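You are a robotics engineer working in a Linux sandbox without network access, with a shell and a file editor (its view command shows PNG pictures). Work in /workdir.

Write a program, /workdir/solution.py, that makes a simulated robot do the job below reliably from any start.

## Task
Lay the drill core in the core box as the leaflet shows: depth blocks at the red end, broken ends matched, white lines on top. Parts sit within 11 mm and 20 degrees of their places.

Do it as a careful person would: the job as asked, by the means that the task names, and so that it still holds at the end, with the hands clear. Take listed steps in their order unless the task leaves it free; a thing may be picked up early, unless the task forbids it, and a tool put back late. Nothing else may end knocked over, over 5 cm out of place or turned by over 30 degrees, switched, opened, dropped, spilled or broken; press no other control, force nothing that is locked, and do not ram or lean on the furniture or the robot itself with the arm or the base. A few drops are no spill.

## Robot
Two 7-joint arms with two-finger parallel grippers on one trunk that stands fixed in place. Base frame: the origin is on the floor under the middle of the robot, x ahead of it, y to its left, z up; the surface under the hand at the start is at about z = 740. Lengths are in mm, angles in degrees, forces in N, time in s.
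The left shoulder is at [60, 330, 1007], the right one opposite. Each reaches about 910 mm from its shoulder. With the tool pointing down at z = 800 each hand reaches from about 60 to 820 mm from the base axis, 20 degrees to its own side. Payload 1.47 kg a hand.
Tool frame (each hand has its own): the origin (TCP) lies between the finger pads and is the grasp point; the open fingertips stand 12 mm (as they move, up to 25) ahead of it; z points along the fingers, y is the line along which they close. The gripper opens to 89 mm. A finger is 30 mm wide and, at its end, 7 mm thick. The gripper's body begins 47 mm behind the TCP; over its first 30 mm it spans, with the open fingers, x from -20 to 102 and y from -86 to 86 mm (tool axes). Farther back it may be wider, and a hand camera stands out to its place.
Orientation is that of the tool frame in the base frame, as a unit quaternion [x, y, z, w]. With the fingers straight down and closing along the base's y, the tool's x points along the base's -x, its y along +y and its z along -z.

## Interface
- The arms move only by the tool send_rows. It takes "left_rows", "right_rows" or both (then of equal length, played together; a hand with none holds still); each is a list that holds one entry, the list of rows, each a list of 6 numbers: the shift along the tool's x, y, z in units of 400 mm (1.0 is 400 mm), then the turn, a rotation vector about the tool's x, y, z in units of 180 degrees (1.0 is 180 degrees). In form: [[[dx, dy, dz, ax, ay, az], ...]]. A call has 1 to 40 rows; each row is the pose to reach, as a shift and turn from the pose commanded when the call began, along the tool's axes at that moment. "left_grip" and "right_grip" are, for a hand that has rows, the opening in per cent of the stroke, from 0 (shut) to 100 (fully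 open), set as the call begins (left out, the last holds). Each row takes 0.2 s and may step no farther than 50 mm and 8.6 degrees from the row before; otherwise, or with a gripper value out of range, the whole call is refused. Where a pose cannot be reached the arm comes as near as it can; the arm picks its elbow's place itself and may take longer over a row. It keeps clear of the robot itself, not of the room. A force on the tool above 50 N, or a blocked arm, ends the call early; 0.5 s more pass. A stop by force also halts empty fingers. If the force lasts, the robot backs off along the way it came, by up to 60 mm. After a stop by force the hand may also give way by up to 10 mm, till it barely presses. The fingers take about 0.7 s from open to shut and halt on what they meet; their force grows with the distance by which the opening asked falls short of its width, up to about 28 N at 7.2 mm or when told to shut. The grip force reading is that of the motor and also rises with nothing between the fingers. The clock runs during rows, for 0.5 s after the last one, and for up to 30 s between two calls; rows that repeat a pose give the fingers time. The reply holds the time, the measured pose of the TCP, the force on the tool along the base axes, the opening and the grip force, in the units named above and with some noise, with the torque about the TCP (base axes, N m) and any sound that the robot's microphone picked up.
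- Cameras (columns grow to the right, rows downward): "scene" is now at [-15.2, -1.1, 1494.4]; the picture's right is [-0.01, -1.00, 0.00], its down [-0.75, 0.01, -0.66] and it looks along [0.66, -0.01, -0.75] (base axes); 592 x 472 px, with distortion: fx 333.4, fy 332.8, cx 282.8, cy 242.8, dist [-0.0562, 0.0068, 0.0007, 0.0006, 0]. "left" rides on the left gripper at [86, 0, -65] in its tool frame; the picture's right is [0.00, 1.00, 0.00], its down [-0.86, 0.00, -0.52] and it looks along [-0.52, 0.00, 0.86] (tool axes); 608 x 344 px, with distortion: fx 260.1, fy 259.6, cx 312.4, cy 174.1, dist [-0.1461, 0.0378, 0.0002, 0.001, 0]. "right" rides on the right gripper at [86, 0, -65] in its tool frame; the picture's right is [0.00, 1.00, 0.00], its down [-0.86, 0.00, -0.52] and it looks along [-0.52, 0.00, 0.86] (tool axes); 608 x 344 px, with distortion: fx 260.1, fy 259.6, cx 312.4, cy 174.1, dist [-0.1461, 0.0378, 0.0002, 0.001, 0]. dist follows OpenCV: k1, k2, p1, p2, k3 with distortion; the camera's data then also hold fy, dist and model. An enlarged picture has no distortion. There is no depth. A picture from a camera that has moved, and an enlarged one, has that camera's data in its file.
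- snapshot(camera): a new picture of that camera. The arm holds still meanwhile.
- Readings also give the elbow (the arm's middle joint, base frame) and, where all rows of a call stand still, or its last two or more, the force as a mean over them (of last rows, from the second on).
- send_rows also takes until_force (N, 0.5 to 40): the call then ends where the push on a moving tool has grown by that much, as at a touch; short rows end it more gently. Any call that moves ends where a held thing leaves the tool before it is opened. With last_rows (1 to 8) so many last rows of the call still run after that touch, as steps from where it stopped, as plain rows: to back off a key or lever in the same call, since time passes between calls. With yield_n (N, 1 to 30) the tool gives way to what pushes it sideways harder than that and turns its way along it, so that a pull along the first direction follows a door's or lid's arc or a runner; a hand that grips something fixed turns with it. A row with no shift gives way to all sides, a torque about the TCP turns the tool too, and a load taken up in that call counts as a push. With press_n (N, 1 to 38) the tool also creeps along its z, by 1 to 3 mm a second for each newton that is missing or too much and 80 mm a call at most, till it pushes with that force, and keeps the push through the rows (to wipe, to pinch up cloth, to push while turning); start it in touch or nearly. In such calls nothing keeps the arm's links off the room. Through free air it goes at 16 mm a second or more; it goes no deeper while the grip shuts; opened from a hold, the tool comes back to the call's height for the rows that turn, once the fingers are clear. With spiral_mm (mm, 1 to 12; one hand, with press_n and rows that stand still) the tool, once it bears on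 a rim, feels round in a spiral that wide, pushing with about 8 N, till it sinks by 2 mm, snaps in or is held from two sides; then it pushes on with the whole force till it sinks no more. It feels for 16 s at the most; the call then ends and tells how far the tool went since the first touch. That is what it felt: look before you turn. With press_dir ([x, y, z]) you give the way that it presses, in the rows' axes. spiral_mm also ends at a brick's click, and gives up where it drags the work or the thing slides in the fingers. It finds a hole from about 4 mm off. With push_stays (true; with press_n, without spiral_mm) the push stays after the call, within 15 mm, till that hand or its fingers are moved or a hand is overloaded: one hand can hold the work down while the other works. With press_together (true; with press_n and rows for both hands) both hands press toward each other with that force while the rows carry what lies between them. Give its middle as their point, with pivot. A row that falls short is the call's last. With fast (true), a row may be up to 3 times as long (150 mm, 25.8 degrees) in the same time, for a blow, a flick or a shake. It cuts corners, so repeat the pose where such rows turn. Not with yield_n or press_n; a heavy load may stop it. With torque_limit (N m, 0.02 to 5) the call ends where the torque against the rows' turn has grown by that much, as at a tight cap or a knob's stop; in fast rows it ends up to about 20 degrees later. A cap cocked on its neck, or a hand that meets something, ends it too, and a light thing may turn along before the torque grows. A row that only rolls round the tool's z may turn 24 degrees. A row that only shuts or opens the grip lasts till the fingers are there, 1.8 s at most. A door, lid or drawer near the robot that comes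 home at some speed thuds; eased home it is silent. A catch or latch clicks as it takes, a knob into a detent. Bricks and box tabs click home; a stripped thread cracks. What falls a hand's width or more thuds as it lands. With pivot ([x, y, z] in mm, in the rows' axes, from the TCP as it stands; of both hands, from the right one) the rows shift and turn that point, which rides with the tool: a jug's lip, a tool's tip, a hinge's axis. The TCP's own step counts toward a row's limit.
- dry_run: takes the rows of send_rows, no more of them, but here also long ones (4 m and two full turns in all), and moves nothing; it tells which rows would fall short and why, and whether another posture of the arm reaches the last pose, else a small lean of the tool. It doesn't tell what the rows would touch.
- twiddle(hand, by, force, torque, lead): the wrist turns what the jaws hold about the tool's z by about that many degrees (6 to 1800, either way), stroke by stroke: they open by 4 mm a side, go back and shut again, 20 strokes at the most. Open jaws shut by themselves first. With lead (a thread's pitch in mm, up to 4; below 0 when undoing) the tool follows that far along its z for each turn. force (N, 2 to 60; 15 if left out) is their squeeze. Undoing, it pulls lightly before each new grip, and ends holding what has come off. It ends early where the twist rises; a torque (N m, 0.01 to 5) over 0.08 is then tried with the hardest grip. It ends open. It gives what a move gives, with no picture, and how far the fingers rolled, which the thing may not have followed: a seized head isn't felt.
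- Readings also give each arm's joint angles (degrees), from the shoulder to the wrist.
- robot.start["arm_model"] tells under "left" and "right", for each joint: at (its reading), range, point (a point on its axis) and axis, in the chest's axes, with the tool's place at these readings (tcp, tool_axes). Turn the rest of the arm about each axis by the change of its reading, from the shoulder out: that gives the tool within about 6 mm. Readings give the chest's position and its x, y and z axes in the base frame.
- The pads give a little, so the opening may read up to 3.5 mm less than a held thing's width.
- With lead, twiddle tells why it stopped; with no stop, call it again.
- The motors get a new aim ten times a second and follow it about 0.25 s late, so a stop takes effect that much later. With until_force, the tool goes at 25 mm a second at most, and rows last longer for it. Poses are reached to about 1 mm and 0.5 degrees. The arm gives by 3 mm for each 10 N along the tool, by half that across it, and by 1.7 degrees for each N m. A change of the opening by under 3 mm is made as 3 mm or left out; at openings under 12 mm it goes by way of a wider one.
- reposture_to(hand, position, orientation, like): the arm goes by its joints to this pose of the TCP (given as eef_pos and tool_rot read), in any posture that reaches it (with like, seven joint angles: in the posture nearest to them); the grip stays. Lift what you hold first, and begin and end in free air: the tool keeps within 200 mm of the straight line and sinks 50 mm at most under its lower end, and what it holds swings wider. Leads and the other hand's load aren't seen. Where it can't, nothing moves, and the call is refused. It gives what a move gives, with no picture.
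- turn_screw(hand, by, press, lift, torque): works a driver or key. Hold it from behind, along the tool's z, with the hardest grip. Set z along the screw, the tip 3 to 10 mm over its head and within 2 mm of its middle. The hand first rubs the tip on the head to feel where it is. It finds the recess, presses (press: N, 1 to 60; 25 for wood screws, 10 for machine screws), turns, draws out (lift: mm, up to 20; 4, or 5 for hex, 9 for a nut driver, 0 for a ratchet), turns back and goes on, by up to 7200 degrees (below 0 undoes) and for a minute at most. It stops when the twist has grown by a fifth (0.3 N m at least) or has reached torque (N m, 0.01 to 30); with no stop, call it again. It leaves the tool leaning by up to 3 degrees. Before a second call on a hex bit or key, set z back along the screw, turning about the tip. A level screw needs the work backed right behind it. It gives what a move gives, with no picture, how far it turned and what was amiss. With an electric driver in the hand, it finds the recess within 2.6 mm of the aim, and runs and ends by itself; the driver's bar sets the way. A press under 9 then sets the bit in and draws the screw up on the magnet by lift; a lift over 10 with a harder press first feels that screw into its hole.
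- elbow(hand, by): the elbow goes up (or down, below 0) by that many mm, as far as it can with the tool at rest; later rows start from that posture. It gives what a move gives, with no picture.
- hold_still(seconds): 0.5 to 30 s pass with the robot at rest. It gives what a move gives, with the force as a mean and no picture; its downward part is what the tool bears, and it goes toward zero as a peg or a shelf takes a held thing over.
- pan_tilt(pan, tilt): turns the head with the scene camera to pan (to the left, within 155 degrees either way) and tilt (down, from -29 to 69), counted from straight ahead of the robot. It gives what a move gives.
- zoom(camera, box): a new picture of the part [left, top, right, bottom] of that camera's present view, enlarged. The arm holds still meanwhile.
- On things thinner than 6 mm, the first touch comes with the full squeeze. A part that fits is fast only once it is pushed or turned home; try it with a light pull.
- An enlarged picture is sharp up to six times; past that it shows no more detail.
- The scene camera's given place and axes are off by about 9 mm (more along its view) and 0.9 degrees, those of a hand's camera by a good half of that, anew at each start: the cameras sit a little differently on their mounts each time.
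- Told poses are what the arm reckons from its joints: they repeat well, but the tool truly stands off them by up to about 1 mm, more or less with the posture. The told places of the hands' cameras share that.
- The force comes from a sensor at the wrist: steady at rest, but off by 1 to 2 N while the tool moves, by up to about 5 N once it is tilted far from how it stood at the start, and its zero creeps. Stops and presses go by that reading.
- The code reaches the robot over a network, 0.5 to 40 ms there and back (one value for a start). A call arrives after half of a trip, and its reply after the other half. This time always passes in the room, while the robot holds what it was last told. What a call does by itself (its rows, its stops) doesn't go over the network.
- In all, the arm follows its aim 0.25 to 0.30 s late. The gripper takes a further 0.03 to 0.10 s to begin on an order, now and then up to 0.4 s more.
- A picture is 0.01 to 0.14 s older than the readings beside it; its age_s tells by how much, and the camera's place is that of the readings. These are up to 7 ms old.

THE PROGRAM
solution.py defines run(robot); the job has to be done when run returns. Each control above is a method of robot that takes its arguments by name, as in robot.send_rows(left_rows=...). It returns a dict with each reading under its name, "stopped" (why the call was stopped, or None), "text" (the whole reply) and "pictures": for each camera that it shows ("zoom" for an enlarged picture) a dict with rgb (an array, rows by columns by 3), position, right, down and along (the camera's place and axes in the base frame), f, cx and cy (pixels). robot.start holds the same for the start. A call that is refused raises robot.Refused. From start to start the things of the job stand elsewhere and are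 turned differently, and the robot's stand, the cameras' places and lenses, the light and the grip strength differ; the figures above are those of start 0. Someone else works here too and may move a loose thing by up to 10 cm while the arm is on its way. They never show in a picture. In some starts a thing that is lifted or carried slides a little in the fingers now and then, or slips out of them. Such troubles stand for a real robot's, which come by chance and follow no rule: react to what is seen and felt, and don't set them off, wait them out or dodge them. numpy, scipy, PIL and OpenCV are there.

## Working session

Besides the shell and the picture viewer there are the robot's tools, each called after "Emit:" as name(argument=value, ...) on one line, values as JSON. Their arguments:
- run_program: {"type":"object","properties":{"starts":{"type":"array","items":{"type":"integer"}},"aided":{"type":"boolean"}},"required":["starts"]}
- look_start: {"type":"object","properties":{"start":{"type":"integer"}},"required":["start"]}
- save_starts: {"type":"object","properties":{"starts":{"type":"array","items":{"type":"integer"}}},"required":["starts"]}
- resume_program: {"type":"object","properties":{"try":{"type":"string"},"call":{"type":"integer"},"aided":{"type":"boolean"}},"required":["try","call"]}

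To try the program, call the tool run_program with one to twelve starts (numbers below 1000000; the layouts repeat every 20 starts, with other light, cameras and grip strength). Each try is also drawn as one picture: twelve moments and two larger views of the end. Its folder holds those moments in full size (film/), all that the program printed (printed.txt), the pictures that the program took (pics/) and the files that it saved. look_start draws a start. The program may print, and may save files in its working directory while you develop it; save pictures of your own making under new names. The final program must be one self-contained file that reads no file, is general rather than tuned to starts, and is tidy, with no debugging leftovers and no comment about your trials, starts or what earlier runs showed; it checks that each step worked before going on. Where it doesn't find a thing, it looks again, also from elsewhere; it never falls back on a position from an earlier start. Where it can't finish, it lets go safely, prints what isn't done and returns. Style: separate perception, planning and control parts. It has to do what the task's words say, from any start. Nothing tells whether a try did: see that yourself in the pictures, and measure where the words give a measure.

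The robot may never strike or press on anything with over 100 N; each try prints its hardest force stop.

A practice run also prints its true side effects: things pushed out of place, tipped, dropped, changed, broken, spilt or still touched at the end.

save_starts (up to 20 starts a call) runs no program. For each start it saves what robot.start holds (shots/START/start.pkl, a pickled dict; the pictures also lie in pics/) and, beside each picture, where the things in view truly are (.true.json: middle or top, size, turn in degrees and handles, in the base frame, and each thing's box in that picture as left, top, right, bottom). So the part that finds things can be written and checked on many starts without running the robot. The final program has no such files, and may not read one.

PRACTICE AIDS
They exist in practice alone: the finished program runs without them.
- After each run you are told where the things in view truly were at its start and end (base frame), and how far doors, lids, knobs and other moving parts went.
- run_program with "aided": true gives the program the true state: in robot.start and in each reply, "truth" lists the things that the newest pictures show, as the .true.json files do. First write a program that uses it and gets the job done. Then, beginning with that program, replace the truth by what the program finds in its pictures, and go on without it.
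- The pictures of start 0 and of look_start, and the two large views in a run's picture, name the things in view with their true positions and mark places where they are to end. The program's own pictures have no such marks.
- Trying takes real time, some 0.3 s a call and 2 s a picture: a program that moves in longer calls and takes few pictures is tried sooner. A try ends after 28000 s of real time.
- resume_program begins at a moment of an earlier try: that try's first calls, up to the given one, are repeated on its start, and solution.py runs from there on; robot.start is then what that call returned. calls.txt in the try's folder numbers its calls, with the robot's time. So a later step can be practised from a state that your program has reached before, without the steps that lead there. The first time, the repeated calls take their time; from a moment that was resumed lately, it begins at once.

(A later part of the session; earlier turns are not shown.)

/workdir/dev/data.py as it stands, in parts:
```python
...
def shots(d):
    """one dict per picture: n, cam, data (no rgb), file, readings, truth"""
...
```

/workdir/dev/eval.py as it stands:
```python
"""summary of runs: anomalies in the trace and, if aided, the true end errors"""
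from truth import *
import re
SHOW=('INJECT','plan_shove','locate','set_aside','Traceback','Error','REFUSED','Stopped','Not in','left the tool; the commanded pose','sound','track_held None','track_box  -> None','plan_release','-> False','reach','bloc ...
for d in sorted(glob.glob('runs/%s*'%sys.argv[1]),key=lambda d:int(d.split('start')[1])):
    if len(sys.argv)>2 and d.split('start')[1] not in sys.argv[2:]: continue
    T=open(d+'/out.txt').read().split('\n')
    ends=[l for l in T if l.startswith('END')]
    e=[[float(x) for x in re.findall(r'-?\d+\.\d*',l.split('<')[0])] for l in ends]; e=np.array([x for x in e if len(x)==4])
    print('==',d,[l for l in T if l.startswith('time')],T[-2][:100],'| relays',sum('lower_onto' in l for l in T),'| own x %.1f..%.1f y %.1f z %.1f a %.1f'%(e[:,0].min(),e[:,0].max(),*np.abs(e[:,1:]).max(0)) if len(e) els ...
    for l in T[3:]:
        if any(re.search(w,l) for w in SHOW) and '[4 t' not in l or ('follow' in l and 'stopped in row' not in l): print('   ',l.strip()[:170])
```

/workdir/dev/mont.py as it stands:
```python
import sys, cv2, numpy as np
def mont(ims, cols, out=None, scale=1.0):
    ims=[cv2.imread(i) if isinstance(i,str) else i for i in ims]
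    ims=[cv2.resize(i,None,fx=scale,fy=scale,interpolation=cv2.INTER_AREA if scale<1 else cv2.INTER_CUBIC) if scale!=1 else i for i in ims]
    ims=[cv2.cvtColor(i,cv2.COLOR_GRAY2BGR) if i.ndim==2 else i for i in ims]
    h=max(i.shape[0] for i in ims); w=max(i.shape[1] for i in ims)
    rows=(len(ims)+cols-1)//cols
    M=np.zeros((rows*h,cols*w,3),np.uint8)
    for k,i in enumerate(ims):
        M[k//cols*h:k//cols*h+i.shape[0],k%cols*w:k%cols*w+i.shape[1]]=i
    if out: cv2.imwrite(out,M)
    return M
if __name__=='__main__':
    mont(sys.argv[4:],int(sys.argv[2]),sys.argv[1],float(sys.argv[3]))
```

```bash
cd /workdir && cat > dev/endtilt.py <<'EOF'
"""the true tilt of the parts in the last picture that shows the whole box"""
from data import *
for d in sorted(glob.glob('runs/%s*'%sys.argv[1])):
    s=list(shots(d))[-1]; T=[t for t in s['truth'] if t['name']!='core box']
    print(d[9:],len(T),'max tilt',max(t['tilt'] for t in T),end=' | ')
EOF
python dev/endtilt.py 021; echo; python dev/endtilt.py 022; echo; python dev/eval.py 022 | grep -v "set_aside\|INJECT\|left the tool" | cut -c1-150 | awk '/^==/{print; n=0; next} /shove|None|False|reach|Trace|Error|sound/{if(n++<9) print}'; for s in 57 69; do echo; grep -c "find_part" runs/022_start$s/out.txt; grep "locate\|INJECT" runs/022_start$s/out.txt | cut -c1-90 | head -24; done
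```

```text
start50 15 max tilt 0 | start51 15 max tilt 0 | start52 15 max tilt 0 | start53 15 max tilt 0 | start54 15 max tilt 0 | start55 15 max tilt 0 | start56 15 max tilt 0 | start57 15 max tilt 0 | start58 15 max tilt 0 | start59 15 max tilt 0 | start60 15 max tilt 0 | start62 15 max tilt 0 | 
start57 15 max tilt 0 | start61 15 max tilt 1 | start63 15 max tilt 0 | start64 15 max tilt 0 | start67 15 max tilt 0 | start69 15 max tilt 0 | start73 15 max tilt 0 | start75 15 max tilt 0 | 
== runs/022_start57 ['time 1371.7 calls 644 cpu 178'] The core is laid. | relays 8 | own x -2.1..0.8 y 1.6 z 0.5 a 0.9
    [115] plan_pick brown-tan piece -> None (3.3s)
    [115] plan_shove brown-tan piece -> S(212 right [ 474.  -214.9  774.7] [-1.4  0.  -0. ] way [164.9  -4.1  -0. ] push) (1.0s)
    [127] plan_pick brown-tan piece -> None (3.3s)
    [127] plan_shove brown-tan piece -> S(0 right [ 594.7 -216.7  800. ] [ 0.  0. -0.] way [34.8 -9.3  0. ] drag) (0.2s)
    [136] plan_pick brown-tan piece -> None (3.3s)
    [136] plan_shove brown-tan piece -> S(0 right [ 597.1 -215.7  799.9] [ 0.  0. -0.] way [34.8 -9.3  0. ] drag) (0.6s)
    [145] plan_pick brown-tan piece -> None (3.4s)
    [145] plan_shove brown-tan piece -> S(0 right [ 597.4 -215.7  799.8] [ 0.  0. -0.] way [34.8 -9.3  0. ] drag) (0.7s)
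    [154] plan_pick brown-tan piece -> None (3.4s)
== runs/022_start61 ['time 875.6 calls 435 cpu 80'] The core is laid. | relays 4 | own x -3.0..1.3 y 1.9 z 0.4 a 1.8
    [255] track_held None
== runs/022_start63 ['time 916.8 calls 452 cpu 139'] The core is laid. | relays 1 | own x -3.4..1.1 y 1.4 z 0.3 a 0.9
== runs/022_start64 ['time 809.4 calls 408 cpu 124'] The core is laid. | relays 3 | own x -2.7..1.6 y 1.9 z 1.4 a 1.1
    -> False
== runs/022_start67 ['time 950.4 calls 445 cpu 180'] The core is laid. | relays 5 | own x -3.5..0.7 y 1.7 z 0.4 a 1.1
    [409] right hand out of reach, approached as far as the arm can: row 3 (row 3: joint 1 at its end (1 is at the shoulder); short by 9.0 mm and 0.0 
    [409] follow right short by [-1.3  1.5 34.2] 0.6deg: None
== runs/022_start69 ['time 1282.7 calls 608 cpu 212'] The core is laid. | relays 10 | own x -6.2..1.5 y 1.7 z 1.7 a 2.4
    -> False
    -> False
    -> False
    -> False
    -> False
== runs/022_start73 ['time 800.3 calls 402 cpu 110'] The core is laid. | relays 3 | own x -3.1..1.3 y 1.0 z 1.2 a 0.8
== runs/022_start75 ['time 1051.7 calls 508 cpu 113'] The core is laid. | relays 9 | own x -2.5..0.9 y 1.9 z 0.3 a 0.9
    [176] track_held None

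36
[57] INJECT drop of yellow block at [530.8  64.1 858.9] (5/12)
  [60 t136] locate yellow block [620.9 118.2 841.1] left
[105] INJECT drop of brown-tan piece at [ 590.7 -209.8  858.9] (7/19)
  [108 t229] locate brown-tan piece [ 614.8 -111.4  836.1] right
  [123 t269] locate brown-tan piece [ 608.3 -218.2  758. ] right
  [132 t294] locate brown-tan piece [ 613.5 -222.4  758. ] right
  [141 t319] locate brown-tan piece [ 615.9 -220.9  757.8] right
  [150 t344] locate brown-tan piece [ 616.2 -220.9  757.7] right
  [159 t370] locate brown-tan piece [ 616.8 -220.9  757.6] right
  [168 t395] locate brown-tan piece [ 617.6 -221.2  757.3] right
[228] INJECT drop of blue block at [633.7  60.8 866.7] (13/18)
  [231 t505] locate blue block [601.5 139.3 843.5] right
[262] INJECT drop of blue block at [409.1   6.6 854.5] (1/21)
  [265 t579] locate blue block [435.5  26.9 832.6] left
[282] INJECT drop of blue block at [376.9  -4.  841.8] (12/28)
  [285 t627] locate blue block [379.5 -14.8 820.4] left
  [419 t885] locate red-grey piece [562.5 176.3 834.7] left
  [467 t979] locate red-grey piece [400.7   0.4 823.9] right
  [551 t1144] locate brown-tan piece [ 618.  -221.   757.6] right
  [560 t1169] locate brown-tan piece [ 634.1 -223.1  757.7] right
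  [569 t1194] locate brown-tan piece [ 636.9 -232.1  757.6] right
  [578 t1219] locate brown-tan piece [ 642.9 -224.7  757.7] right
[607 t1291] locate brown-tan piece [402.7  -0.5 757.6] left

33
[42] INJECT drop of yellow block at [410.6  14.5 856.1] (15/18)
  [45 t109] locate yellow block [400.   -0.5 831.2] left
  [76 t174] locate yellow block [397.5  -1.1 823.8] left
[89 t211] locate yellow block [419.2  -0.4 757.9] left
[100] INJECT drop of yellow block at [405.   -1.5 844.8] (7/26)
  [103 t235] locate yellow block [400.   -4.5 823.1] left
[132] INJECT drop of yellow block at [707.5 120.  866.5] (18/21)
  [135 t307] locate yellow block [717.  130.2 843.1] left
  [165 t397] locate yellow block [398.3   4.  825.7] right
[212] INJECT drop of brown-tan piece at [705.9  80.8 864.1] (18/19)
  [215 t517] locate brown-tan piece [708.   81.2 837.7] right
  [428 t926] locate cream-green piece [540.7 291.1 833.3] left
  [434 t940] locate yellow block [717.8 129.6 775.2]
  [438 t947] locate tan-red piece [695.2   9.7 770. ]
  [483 t1051] locate cream-green piece [522.  -26.3 832.5] right
    [518 t1112] locate grey-tan piece [365.8   0.7 758.6] right
```

```bash
cd /workdir && cat build.sh && wc -l src/*.py && ls runs | tail -20 && diff -r src v/src_022 && echo same
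```

```text
#!/bin/bash
# usage: build.sh [final | extra dev files...]
cd /workdir
S="src/a_head.py src/b1_edges.py src/b2_look.py src/b3_track.py src/c_plan.py src/d_ctrl.py src/e_job.py"
if [ "$1" = final ]; then cat $S > solution.py; else cat $S dev/tracer.py "$@" dev/logger.py > solution.py; fi
python -c "import ast;ast.parse(open('solution.py').read());import solution" && wc -l solution.py
  293 src/a_head.py
  238 src/b1_edges.py
  285 src/b2_look.py
   97 src/b3_track.py
  408 src/c_plan.py
  105 src/d_ctrl.py
  362 src/e_job.py
 1788 total
021_start50
021_start51
021_start52
021_start53
021_start54
021_start55
021_start56
021_start57
021_start58
021_start59
021_start60
021_start62
022_start57
022_start61
022_start63
022_start64
022_start67
022_start69
022_start73
022_start75
same
```

```bash
cd /workdir && cat src/a_head.py src/c_plan.py
```

```text
"""Lay the drill core in the core box as the leaflet shows.

Lengths are in mm and angles in degrees.  The parts of this file: the things of the job,
geometry, perception, planning, control, and the job that ties them together.
"""
import functools
import itertools
from collections import namedtuple

import cv2
import numpy as np
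from scipy.ndimage import gaussian_filter1d
from scipy.spatial.transform import Rotation

# ======================================================================================
# The things of the job
# ======================================================================================
TABLE = 740.0
WORK_MIDDLE, WORK_HALF = (600.0, 0.0), (320.0, 540.0)     # an area well within the table's edges
# Box frame: origin on the table under its middle, x from the red end along the channels.
BOX_OUTER, BOX_INNER, BOX_SIDE = 183.0, 165.3, 105.0      # half lengths and half width
FLOOR, DIVIDER, WALL = 12.0, 26.0, 50.0                   # heights
CHANNELS = (62.5, 0.0, -62.5)                             # in the order of the leaflet's steps
CHANNEL_HALF = 20.5
RACK_HALF, RACK_TOP, RACK_RIDGE = (120.0, 95.0), 6.0, 11.0
LEAFLET_HALF, LEAFLET_HEIGHT, LEAFLET_LEAN = 210.0, 300.0, 30.0
LEAFLET_FOOT = (190.0, 5.0)                               # its depth and thickness
BLOCK_HALF, BLOCK_BEVEL = np.array([12.0, 18.0, 23.0]), 0.45
RADIUS, REST = 18.0, 17.4                                 # a piece's radius, its axis' height at rest
LINE_HALF, SEAM_SLANT = 1.35, 2.1

# Colours as log(red / green) and log(green / blue) against the table's grey, and log brightness:
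# their means and spreads.
COLOURS = {
    "red": ((0.68, 0.31, 4.1), (0.07, 0.06, 0.6)),
    "brown": ((0.36, 0.45, 4.15), (0.035, 0.055, 0.5)),
    "tan": ((0.20, 0.42, 4.7), (0.03, 0.045, 0.55)),
    "cream": ((0.065, 0.155, 4.95), (0.025, 0.03, 0.5)),
    "grey": ((0.02, 0.04, 4.5), (0.02, 0.025, 0.36)),
    "green": ((-0.14, 0.28, 4.3), (0.05, 0.06, 0.6)),
    "black": ((0.02, 0.02, 3.75), (0.033, 0.038, 0.33)),
    "yellow": ((0.24, 1.2, 4.3), (0.07, 0.28, 0.7)),
    "blue": ((-0.4, -0.57, 4.2), (0.15, 0.13, 0.6)),
    "white": ((0.045, 0.085, 5.0), (0.035, 0.022, 0.4)),
    "table": ((0.0, 0.0, 5.0), (0.016, 0.02, 0.28)),
    "wood": ((0.275, 0.345, 4.65), (0.035, 0.06, 0.4)),
    "paint": ((1.08, 0.13, 4.3), (0.16, 0.05, 0.6)),
    "paper": ((0.05, 0.14, 5.15), (0.025, 0.03, 0.3)),
}
BACKGROUND = ("table", "wood", "black")

# The leaflet, row by row from the red end: the block's colour and label, then the pieces.
# A piece is its two colours, its length along the axis, the slopes dx/dy of its two ends,
# and the place and wave of the colour change.
LEAFLET = (
    ("yellow", "12.0", (("brown", "tan", 63.6, 0.00, 0.44, (5.3, 1.2, 0.0)),
                        ("tan", "red", 87.6, 0.44, -0.25, (-7.1, 0.7, -1.0)),
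                        ("red", "cream", 70.4, -0.25, 0.64, (-3.6, -0.4, -1.1)),
                        ("cream", "brown", 73.7, 0.64, 0.00, (4.1, -1.1, -0.2)))),
    ("blue", "12.3", (("brown", "grey", 82.7, 0.00, -0.53, (-6.5, -0.7, 0.9)),
                      ("grey", "tan", 57.4, -0.53, 0.21, (-2.9, 0.4, 1.1)),
                      ("tan", "green", 90.4, 0.21, -0.36, (5.5, 1.1, 0.3)),
                      ("green", "red", 64.8, -0.36, 0.00, (5.1, 0.9, -0.7)))),
    ("white", "12.6", (("red", "grey", 68.6, 0.00, 0.31, (-2.9, -0.1, -1.1)),
                       ("grey", "cream", 78.3, 0.31, -0.62, (4.7, -1.0, -0.4)),
                       ("cream", "green", 60.7, -0.62, 0.49, (5.1, -1.0, 0.7)),
                       ("green", "black", 87.8, 0.49, 0.00, (-7.0, 0.0, 1.2)))),
)
LEAFLET_GAP = 1.8


class Part:
    """A block or a piece: x runs along its row, z is up when it lies as it should."""

    def __init__(self, colours, half, slopes=(0.0, 0.0), seam=None, label=None):
        self.colours, self.half, self.slopes, self.seam = colours, np.array(half, float), slopes, seam
        self.label, self.is_block = label, seam is None
        self.name = "-".join(colours) + (" block" if self.is_block else " piece")
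        self.place = None       # where it belongs, in the box frame
        self.pose = None        # where it was last seen, in the base frame
        self.laid = None        # the same in the box frame, while it lies near its place

    @property
    def faces(self):
        """The sides that it can rest on or be gripped by: (normal, distance from the middle)."""
        if self.is_block:
            return [(s * axis, half) for axis, half in zip(np.eye(3), self.half) for s in (1, -1)]
        return [(turn(roll * X) @ Z, REST) for roll in range(0, 360, 30)]


def make_rows():
    rows = []
    for y, (colour, label, pieces) in zip(CHANNELS, LEAFLET):
        row = [Part((colour,), BLOCK_HALF, label=label)]
        row += [Part((a, b), (length / 2, REST, REST), (s0, s1), seam)
                for a, b, length, s0, s1, seam in pieces]
        x = -BOX_INNER - 0.5
        for part in row:
            x += LEAFLET_GAP + part.half[0]
            part.place = Pose((x, y, FLOOR + part.half[2]))
            x += part.half[0]
        rows.append(row)
    return rows


# ======================================================================================
# Geometry
# ======================================================================================
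X, Y, Z = np.eye(3)
LEAFLET_UP = np.array([np.sin(np.radians(LEAFLET_LEAN)), 0.0, np.cos(np.radians(LEAFLET_LEAN))])


def unit(v):
    return v / np.maximum(np.linalg.norm(v, axis=-1, keepdims=True), 1e-9)


def wrap(angle):
    return (angle + 180.0) % 360.0 - 180.0


def azimuth(v):
    return float(np.degrees(np.arctan2(v[1], v[0])))


def turn(vector):
    """Rotation matrix of a rotation vector in degrees."""
    return cv2.Rodrigues(np.radians(np.asarray(vector, float)))[0]


def turn_vector(R):
    return Rotation.from_matrix(R).as_rotvec(degrees=True)


def turn_between(a, b):
    """The least rotation that takes one direction to another."""
    axis = np.cross(a, b)
    return turn(unit(axis) * np.degrees(np.arctan2(np.linalg.norm(axis), a @ b)))


def angle_between(A, B):
    return float(np.degrees(np.arccos(np.clip((np.trace(A.T @ B) - 1) / 2, -1, 1))))


class Pose:
    """A rigid frame; `a @ b` chains frames, `a @ points` maps points out of the frame."""

    def __init__(self, p=(0, 0, 0), R=np.eye(3)):
        self.p, self.R = np.array(p, float), R

    def __matmul__(self, other):
        if isinstance(other, Pose):
            return Pose(self.p + self.R @ other.p, self.R @ other.R)
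        return np.asarray(other, float) @ self.R.T + self.p

    @property
    def inv(self):
        return Pose(-self.p @ self.R, self.R.T)

    @property
    def yaw(self):
        return azimuth(self.R[:, 0])

    def shifted(self, d):
        return Pose(self.p + d, self.R)

    def at_height(self, z):
        return Pose((self.p[0], self.p[1], z), self.R)


def flat_pose(x, y, z, yaw):
    return Pose((x, y, z), turn(yaw * Z))


def near(a, b, distance, angle):
    return np.linalg.norm(a.p - b.p) < distance and angle_between(a.R, b.R) < angle


def upright(pose):
    """The pose rolled about its x until its z points up as far as it can."""
    return pose @ Pose(R=turn(np.degrees(np.arctan2(-pose.R[2, 1], pose.R[2, 2])) * X))


def grid(xs, ys, zs):
    return np.stack(np.meshgrid(xs, ys, zs), -1).reshape(-1, 3).astype(float)


class Solid(namedtuple("Solid", "pose half")):
    """An oriented box."""

    def distance(self, points):
        d = np.abs((points - self.pose.p) @ self.pose.R) - self.half
        return np.linalg.norm(np.maximum(d, 0), axis=-1) + np.minimum(d.max(-1), 0)

    def hides(self, eye, points):
        """Which points does the box hide from the eye?"""
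        start = self.pose.inv @ eye
        way = self.pose.inv @ points - start
        way = np.where(np.abs(way) < 1e-9, 1e-9, way)
        a, b = (-self.half - start) / way, (self.half - start) / way
        enter, leave = np.minimum(a, b).max(-1), np.maximum(a, b).min(-1)
        return (enter < leave) & (leave > 0) & (enter < 1 - 1.5 / np.linalg.norm(way, axis=-1))


def solid(frame, low, high):
    low, high = np.array(low, float), np.array(high, float)
    return Solid(frame @ Pose((low + high) / 2), np.abs(high - low) / 2)


def box_walls(box):
    return [solid(box, (s * BOX_INNER, -BOX_SIDE, 0), (s * BOX_OUTER, BOX_SIDE, WALL)) for s in (-1, 1)]


def box_solids(box):
    sides = sorted([-BOX_SIDE, BOX_SIDE] + [y + s * CHANNEL_HALF for y in CHANNELS for s in (-1, 1)])
    dividers = [solid(box, (-BOX_INNER, a, 0), (BOX_INNER, b, DIVIDER))
                for a, b in zip(sides[::2], sides[1::2])]
    return box_walls(box) + dividers + [solid(box, (-BOX_OUTER, -BOX_SIDE, 0), (BOX_OUTER, BOX_SIDE, FLOOR))]


def part_solid(part, pose):
    low, high = (part.half + X * RADIUS * abs(slope) for slope in part.slopes)
    return solid(pose if part.is_block else upright(pose), -low, high)


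def leaflet_solids(leaflet):
    depth, thickness = LEAFLET_FOOT
    face = leaflet @ Pose(thickness * Z, turn(LEAFLET_LEAN * Y))
    return [solid(face, (0, -LEAFLET_HALF, 0), (12, LEAFLET_HALF, LEAFLET_HEIGHT)),
            solid(leaflet, (0, -LEAFLET_HALF, 0), (depth, LEAFLET_HALF, thickness))]


class World:
    """What is known about the things on the table."""

    def __init__(self):
        self.rows = make_rows()
        self.parts = [part for row in self.rows for part in row]
        self.box = self.leaflet = None
        self.racks = []

    def obstacles(self, but=None):
        solids = box_solids(self.box) if self.box else []
        solids += leaflet_solids(self.leaflet) if self.leaflet else []
        solids += [solid(rack, (-RACK_HALF[0], -RACK_HALF[1], 0), (*RACK_HALF, RACK_RIDGE)) for rack in self.racks]
        return solids + [part_solid(part, part.pose) for part in self.parts if part is not but and part.pose]

    def ground(self, pose):
        """The height of what a part lies on: a channel, a rack's groove or its ridges, or the table."""
        floors = [(self.box, (BOX_INNER, BOX_SIDE), FLOOR)]
        floors += [(rack, RACK_HALF, RACK_TOP if abs(rack.R[:, 1] @ pose.R[:, 0]) < 0.2 else RACK_RIDGE)
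                   for rack in self.racks]
        return TABLE + max(height * (np.abs(frame.inv @ pose.p)[:2] < half).all() for frame, half, height in floors)

    def note_part(self, part, pose):
        part.pose = pose
        in_place = pose and near(pose, self.box @ part.place, 15.0, 25.0)
        part.laid = self.box.inv @ pose if in_place else None

    def note_box(self, pose):
        self.box = flat_pose(*pose.p[:2], TABLE, pose.yaw)
        for part in self.parts:
            if part.laid:
                part.pose = self.box @ part.laid


# The hand.  Its heading is the way from the fingers to the camera, its tilt lifts the camera
# about the closing line, and its lean lifts one finger.
STROKE, FINGER_HALF = 88.8, 15.0
CAMERA_PLACE, CAMERA_VIEW = np.array([86.0, 0.0, -65.0]), unit(np.array([-0.52, 0.0, 0.855]))


def hand_axes(heading, tilt=0.0, lean=0.0):
    return turn(heading * Z) @ turn((180.0 + lean) * X) @ turn(tilt * Y)


def hand_angles(R):
    return np.degrees([np.arctan2(R[0, 1], -R[1, 1]), np.arctan2(R[2, 0], -R[2, 2]),
                       np.arcsin(np.clip(-R[2, 1], -1, 1))])


def fingertip(opening):
    """How far the fingertips stand ahead of the TCP."""
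    return float(np.interp(opening, (0, 24, 36, 53, 70, 89), (24.3, 25.0, 24.4, 22.3, 18.5, 12.2)))


def finger_solids(tool, opening, grow=0.0):
    tip, inner = fingertip(opening), opening / 2
    steps = ((0, 18, 7), (18, 34, 12), (34, 50, 24), (50, 72, 42))
    return [solid(tool, (-FINGER_HALF - grow, s * (inner - grow), tip - a + grow),
                  (FINGER_HALF + grow, s * (inner + thick + grow), tip - b))
            for s in (-1, 1) for a, b, thick in steps]


# ======================================================================================
# Planning: reach, clearance and paths
# ======================================================================================
SIDES = {"left": 1, "right": -1}
SHOULDER = {"left": np.array([60.0, 330.0, 1007.0]), "right": np.array([60.0, -330.0, 1007.0])}
WRIST_BACK, WRIST_OFFSET, ARM_LENGTH = 246.8, 76.0, 638.0
HOVER = 68.0            # from a resting place up to where the hand looks and travels


def surface_points(solids, spacing):
    points = []
    for s in solids:
        cube = grid(*[np.linspace(-1, 1, int(2 * half / spacing) + 2) for half in s.half])
        points.append(s.pose @ (cube[np.abs(cube).max(-1) == 1] * s.half))
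    return np.vstack(points)


HAND_BODY = surface_points([solid(Pose(), (-20, -62, -47), (20, 62, -77)),
                            solid(Pose(), (62, -22, -47), (104, 22, -90)),
                            solid(Pose(), (-42, -62, -77), (42, 62, -150)),
                            solid(Pose(), (-55, -55, -150), (55, 55, -290))], 20.0)


@functools.cache
def finger_points(opening):
    return surface_points(finger_solids(Pose(), opening), 8.0)


def clearance(points, obstacles, enough=30.0):
    """The least distance of some points from the table and the obstacles, up to `enough`."""
    low, high = points.min(0), points.max(0)
    middle, size = (low + high) / 2, np.linalg.norm(high - low) / 2
    least = min(enough, low[2] - TABLE)
    for s in obstacles:
        if least > 0 and s.distance(middle) - size < least:
            least = min(least, s.distance(points).min())
    return least


def wrist_roll(side, tool):
    """The hand's heading from the way out of the shoulder; the last joint ends near 180."""
    wrist = tool.p - WRIST_BACK * tool.R[:, 2]
    return wrap(hand_angles(tool.R)[0] - azimuth(wrist - SHOULDER[side]))


def spare_reach(side, tool):
    """By how much the arm could reach farther; below zero the pose is out of reach, or too near the other arm."""
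    wrist = tool.p - WRIST_BACK * tool.R[:, 2]
    way = (wrist - SHOULDER[side]) @ tool.R
    stretch = np.hypot(np.hypot(way[0], way[1]) - WRIST_OFFSET, way[2])
    return min(ARM_LENGTH - stretch, stretch - 200.0, 3 * (158.0 - abs(wrist_roll(side, tool))),
               np.linalg.norm(wrist - SHOULDER[side] * (1, -1, 1)) - 290.0)


def joint_guess(side, tool):
    """Joint angles near those of the elbow-up posture for a pose."""
    swing = -SIDES[side] * azimuth(tool.p - SHOULDER[side]) - 10.0
    return [swing, 10.0, 10.0, 110.0, 0.0, 70.0, float(SIDES[side] * wrist_roll(side, tool))]


def above(tool, height=HOVER):
    """The tool drawn up from a thing, square to its closing line."""
    line = tool.R[:, 1]
    return tool.shifted(height * unit(Z - line[2] * line))


def sweep(side, start, end, step=34.0, swing=7.5):
    """Poses from one to another, easing in and out, turning the way that the wrist allows."""
    a, b = hand_angles(start.R), hand_angles(end.R)
    change = wrist_roll(side, end) - wrist_roll(side, start)
    b[0] = a[0] + change + wrap(b[0] - a[0] - change)
< truncated lines 365-406 >


def box_views(side, box):
    s = SIDES[side]
    return [view_pose(box.p + (-20, s * aside, 0), s * heading, tilt, distance) for aside, heading, tilt, distance
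            in ((0, 90, 0, 250), (0, 0, 20, 270), (60, -90, 31, 270), (140, -90, 0, 220))]


def side_views(side):
    s = SIDES[side]
    return [view_pose(point, -s * 90, 20, 280) for point in ((700, s * 345), (530, s * 370))]


def close_views(world, side, point):
    """Up to two poses from which a hand sees a point of the table from different sides."""
    def baseline(pose):
        return np.linalg.norm(pose @ CAMERA_PLACE - first @ CAMERA_PLACE)

    obstacles, target = world.obstacles(), np.array([point[0], point[1], TABLE + 60.0])
    poses = [view_pose(point, heading, tilt, 230) for tilt in (25, 5, 45, 65) for heading in (-90, 90, -45, 45, 0)]
    poses = [pose for pose in poses if spare_reach(side, pose) > 10 and clearance(pose @ HAND_BODY, obstacles) > 25
             and not (world.leaflet and leaflet_solids(world.leaflet)[0].hides(pose @ CAMERA_PLACE, target))]
    if len(poses) < 2:
        return poses
    first = poses[0]
    return [first, max(poses[1:], key=lambda pose: min(baseline(pose), 150.0) - 0.3 * angle_between(pose.R, first.R))]


# ======================================================================================
# Planning: grasps and where to take a part
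# ======================================================================================
# A grasp is the tool's pose in the part's frame.  The hand comes down `aside` of it.
Grasp = namedtuple("Grasp", "cost pose width opening aside square")
Transfer = namedtuple("Transfer", "cost side grasp target final")
Shove = namedtuple("Shove", "cost side tool way on_top")

# (cost, the hand's tilt, how far the fingertips reach past the part's middle)
PIECE_HOLDS = ((0, 0, 4), (10, 10, 4), (20, 20, 4), (28, 28, 4), (30, 0, 1.5), (40, 10, 1.5), (24, 20, 10),
               (32, 30, 10), (45, 45, 12), (60, 60, 12), (40, -15, 8), (55, -30, 10))
BLOCK_HOLDS = (*((tilt, tilt, 2) for tilt in range(0, 61, 10)), (55, 50, 8), (65, 60, 8), (50, -30, 2), (55, -30, 8))
# (cost, room between the open fingers and the part, how far the hand stands aside)
APPROACHES = ((0, 22, 0), (15, 10, 0), (45, 22, 8), (45, 22, -8))
FREE_SPOTS = grid((400, 365, 330), (0, -80, 80, -160, 160), TABLE + 5.0)
ROOM_TO_RELEASE, DRAG_LENGTH, PUSH_LENGTHS = 8.0, 36.0, (25, 40, 50, 60, 75, 100, 130, 160, 190)
RELAY_COST, TILT_COST = 55.0, 1.2       # of a new grasp, and of each degree that is left to turn


def closing_lines(part, up):
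    """The nearly level lines along which a part can be gripped, in its frame.

    Each is (cost, line, width, square).  A block in a tight spot may be taken askew to its faces.
    """
    lines = [(abs(normal @ up) * 60, normal, 2 * half, True) for normal, half in part.faces if abs(normal @ up) < 0.55]
    if part.is_block:
        vertical = np.eye(3)[np.abs(up).argmax()]
        askew = [(cost + 40 + 2 * abs(angle), turn(angle * vertical) @ line)
                 for cost, line, _, _ in lines for angle in (-15, 15, -30, 30) if line @ vertical == 0]
        lines += [(cost, line, 2 * np.abs(line) @ part.half, False) for cost, line in askew]
    elif abs(up[0]) < 0.7 and min(line[0] for line in lines) > 3:
        lines += [(20, s * unit(np.cross(X, up)), 2 * REST, True) for s in (1, -1)]
    return lines


def grasps(part, pose):
    """The grasps on a part that lies at a pose, the plainest first."""
    found, up = [], pose.R[2]
    shifts, holds = ((0, 6, -6), BLOCK_HOLDS) if part.is_block else ((0, 14, -14), PIECE_HOLDS)
    for line_cost, line, width, square in closing_lines(part, up):
        ways = [s * axis for axis in (*np.eye(3), np.cross(X, line)) for s in (1, -1)
                if abs(axis @ line) < 1e-6 and axis @ axis > 0.999]
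        down = min(ways, key=up.dot)
        forward = np.cross(line, down)
        for (hold_cost, tilt, depth), shift in itertools.product(holds, shifts):
            R = np.stack([forward, line, down], 1) @ turn(tilt * Y)
            slope, bite = np.tan(np.radians(max(abs(tilt), 1))), depth + (10 if part.is_block else 1)
            back = np.sign(tilt) * (min(bite / slope, 2 * FINGER_HALF / np.hypot(1, slope)) - bite * slope) / 2
            corner = depth * down + (shift - back) * forward
            tool = Pose(corner - R @ (-FINGER_HALF * np.sign(tilt), 0, fingertip(width)), R)
            found += [Grasp(line_cost + hold_cost + 2 * abs(shift) + cost, tool, width, width + room, aside, square)
                      for cost, room, aside in APPROACHES]
    return sorted(found, key=lambda grasp: grasp.cost)


def approach(pose, grasp):
    return pose @ grasp.pose @ Pose(grasp.aside * Y)


def settled(part, grasp, tool, opening):
    """The grasp once the fingers have shut: they centre the part, and most often turn a block square."""
    pose = part.pose.inv @ tool
    normal, half = max(part.faces, key=lambda face: face[0] @ pose.R[:, 1])
    if part.is_block and opening < 2 * half + 2.0:
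        pose, grasp = Pose(R=turn_between(pose.R[:, 1], normal)) @ pose, grasp._replace(width=2 * half, square=True)
    return grasp._replace(pose=pose.shifted(-(pose.p @ pose.R[:, 1]) * pose.R[:, 1]))


def stance_cost(side, tool, opening, obstacles, sink=0.0):
    """What it costs to stand the hand here and above here; infinite if it can't be done."""
    _, tilt, lean = hand_angles(tool.R)
    if not (abs(lean) < 34 and -36 < tilt < 66):
        return np.inf
    spare = min(spare_reach(side, tool), spare_reach(side, above(tool)))
    if spare < 0:
        return np.inf
    room = np.inf
    for points, heights, keep_off in ((finger_points(round(opening)), (sink, 25.0), 0.0), (HAND_BODY, (0, HOVER), 8.0)):
        for height in heights:
            room = min(room, clearance(above(tool, height) @ points, obstacles, keep_off + 3.0) - keep_off)
            if room < 0.5:
                return np.inf
    return max(0.0, 20.0 - spare) * 0.6 + (3.0 - room) * 2.0


def release_cost(side, grasp, target, final, obstacles):
    """In the box the fingertips may come to rest on the dividers just before the part lands."""
    tool = target @ grasp.pose
    _, tilt, lean = hand_angles(tool.R)
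    if final and not (grasp.square and abs(lean) < 7 and -20 < tilt < 42):
        return np.inf
    return stance_cost(side, tool, grasp.width + ROOM_TO_RELEASE, obstacles, 2.5 if final else 0.0)


def best_transfer(options, targets, final, obstacles, limit=np.inf):
    """The cheapest way to one of the targets; an option is (side, grasp, what taking it costs)."""
    best = None
    for side, grasp, take_cost in options:
        if grasp.cost > limit:
            break
        for target in targets:
            tool = target @ grasp.pose
            if abs(hand_angles(tool.R)[2]) > 34 or spare_reach(side, tool) < 0:
                continue
            if grasp.cost + take_cost() >= limit:
                break
            cost = grasp.cost + take_cost() + release_cost(side, grasp, target, final, obstacles)
            cost += 0.02 * abs(wrist_roll(side, tool))
            if cost < limit:
                best, limit = Transfer(cost, side, grasp, target, final), cost
    return best


def pick_options(part, pose, obstacles, failed=()):
    def take_cost(side, grasp):
        again = sum(t.side == side and near(t.grasp.pose, grasp.pose, 3.0, 5.0) for t in failed)
        return stance_cost(side, approach(pose, grasp), grasp.opening, obstacles) + 25.0 * again

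    return [(side, grasp, functools.cache(functools.partial(take_cost, side, grasp)))
            for grasp in grasps(part, pose) for side in SIDES]


def free_spots(obstacles):
    return [spot for spot in FREE_SPOTS if min(s.distance(spot) for s in obstacles) > 80][:2]


def plan_relay(world, part, options, obstacles):
    """To a free spot for a new grasp: nearly upright if that costs little, and then in reach of its place."""
    def leads_on(rest):
        return best_transfer(pick_options(part, rest, obstacles), [world.box @ part.place], True, obstacles, RELAY_COST)

    best, least = None, np.inf
    for spot in free_spots(obstacles):
        for normal, height in sorted(part.faces, key=lambda face: -face[0][2]):
            tipped = turn_between(normal, Z) if normal[2] > -0.99 else turn(180 * X)
            rests = [Pose((*spot[:2], TABLE + height), R @ tipped) for R in yaws(0, 360, 45) @ world.box.R]
            left = TILT_COST * angle_between(tipped, np.eye(3))
            while relay := best_transfer(options, rests, False, obstacles, least - left):
                if normal[2] < 0.99 or leads_on(relay.target):
                    best, least = relay, relay.cost + left
                    break
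                rests.remove(relay.target)
        if best:
            break
    return best


def plan_move(world, part, options):
    """Straight into the part's place, unless a relay over a free spot is the surer way."""
    obstacles = world.obstacles(but=part)
    direct = best_transfer(options, [world.box @ part.place], True, obstacles)
    if direct and direct.cost < RELAY_COST:
        return direct
    relay = plan_relay(world, part, options, obstacles)
    return direct if direct and (relay is None or direct.cost < relay.cost + RELAY_COST) else relay


def plan_pick(world, part, failed):
    """The next transfer of a lying part, shunning the grasps that have `failed`."""
    return plan_move(world, part, pick_options(part, part.pose, world.obstacles(but=part), failed))


def plan_release(world, part, side, grasp):
    """Where to take a part that is already in the hand."""
    return plan_move(world, part, [(side, grasp._replace(cost=0.0), lambda: 0.0)])


def stroke_cost(side, tool, way, obstacles):
    """What it costs to move the shut fingers along a way."""
    return (sum(stance_cost(side, tool.shifted(share * way), 0, obstacles) for share in (0.0, 0.5, 1.0))
            + 0.02 * abs(wrist_roll(side, tool)))


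def cheapest(plans):
    return min((plan for plan in plans if plan.cost < np.inf), key=lambda plan: plan.cost, default=None)


def plan_push(world, part):
    """Where shut fingers stand behind a part, and the way along one of its axes that frees it for a grasp."""
    def grasp_cost(pose):
        return next((grasp.cost for _, grasp, take_cost in pick_options(part, pose, obstacles)
                     if grasp.cost < 60 and take_cost() < np.inf), np.inf)

    obstacles, middle = world.obstacles(but=part), part.pose.p
    body, pushes = surface_points([part_solid(part, part.pose)], 6.0) - middle, []
    axes = part.pose.R.T if part.is_block else part.pose.R.T[:1]
    for line in [unit(s * axis * (X + Y)) for axis in axes for s in (1, -1) if abs(axis[2]) < 0.7]:
        tips = middle + line * ((body @ line).min() - FINGER_HALF - 5.0) + Z * (body[:, 2].min() + 10.0)
        for length in PUSH_LENGTHS:
            end = part.pose.shifted(length * line)
            ahead = np.linspace(middle, end.p + (body @ line).max() * line, 25)
            if clearance(ahead, obstacles) < 9.0 or (np.abs(end.p[:2] - WORK_MIDDLE) > WORK_HALF).any():
                break
            way, cost = (length + 5.0) * line, length + grasp_cost(end)
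            for side, heading in itertools.product(SIDES, (azimuth(line), azimuth(-line))):
                tool = Pose(tips + fingertip(0) * Z, hand_axes(heading))
                pushes.append(Shove(cost + stroke_cost(side, tool, way, obstacles), side, tool, way, False))
    return cheapest(pushes)


def plan_drag(world, part, earlier):
    """Where shut fingers bear on top of a part, and the way that draws it into the open."""
    def crowding(way):
        points = np.vstack([body + share * way for share in (0.25, 0.5, 1.0)])
        closeness = sum(np.maximum(14.0 - s.distance(points), 0).mean() for s in nearby(obstacles, part.pose.p))
        repeats = sum(unit(shove.way) @ unit(way) > 0.9 for shove in earlier)
        return closeness + 0.3 * repeats + 0.003 * np.linalg.norm(part.pose.p + way - FREE_SPOTS[0])

    obstacles, body = world.obstacles(but=part), surface_points([part_solid(part, part.pose)], 6.0)
    top = body[body[:, 2] > body[:, 2].max() - 8.0].mean(0)
    top[2] = body[:, 2].max()
    for way in sorted(yaws(0, 360, 15) @ (DRAG_LENGTH * X), key=crowding):
        drags = []
        for side, heading, tilt in itertools.product(SIDES, range(-135, 136, 45), (0, 25, 50)):
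            R = hand_axes(heading, tilt)
            tool = Pose(top - 0.15 * way - R @ (-FINGER_HALF * np.sign(tilt), 0, fingertip(0)), R)
            drags.append(Shove(tilt + stroke_cost(side, tool, way, obstacles), side, tool, way, True))
        if best := cheapest(drags):
            return best
    return None


def plan_shove(world, part, earlier):
    """How to shift a part that can't be grasped: by a push, unless the last shove was a push too."""
    push = None if earlier and not earlier[-1].on_top else plan_push(world, part)
    return push or plan_drag(world, part, earlier)


def seat(world, part):
    """Where a part is let into its channel, and where it is then slid to against the one before."""
    row = next(row for row in world.rows if part in row)
    k, (x, y, _) = row.index(part), part.place.p
    low, high = -BOX_INNER + part.half[0], BOX_INNER - part.half[0]
    for other in row:
        if other is not part and other.laid:
            way = 1 if row.index(other) < k else -1
            end = other.laid @ (way * other.half[0] * X)
            touching = end[0] + other.slopes[way > 0] * (y - end[1]) + way * part.half[0]
            low, high = (max(low, touching), high) if way > 0 else (low, min(high, touching))
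    middle = (low + high) / 2
    rest = min(middle, max(low + 0.7, x if part is row[-1] else x - 0.7 * (k + 1)))
    entry = min(middle, max(rest, low + 5.0))
    return [world.box @ part.place.shifted((at - x) * X) for at in (entry, rest)]


def is_done(part):
    """Does it lie well within the task's bounds, and leave room for the parts after it?"""
    if not part.laid:
        return False
    along, across, up = part.laid.p - part.place.p
    turned = angle_between(part.laid.R, part.place.R)
    return -8.0 < along < 4.0 and abs(across) < 6.0 and abs(up) < 5.0 and turned < 12.0


def next_part(world, given_up):
    """The first part that is not yet in its place, or another such part that lies in its way."""
    undone = [part for part in world.parts if not is_done(part)]
    for part in undone:
        body = surface_points([Solid(world.box @ part.place, part.half + (-3, 12, 0))], 8.0)
        strays = [other for other in undone
                  if other is not part and other.pose and part_solid(other, other.pose).distance(body).min() < 0]
        free = [candidate for candidate in strays or [part] if candidate not in given_up]
        if free and part not in given_up:
            return free[0]
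    return None
```

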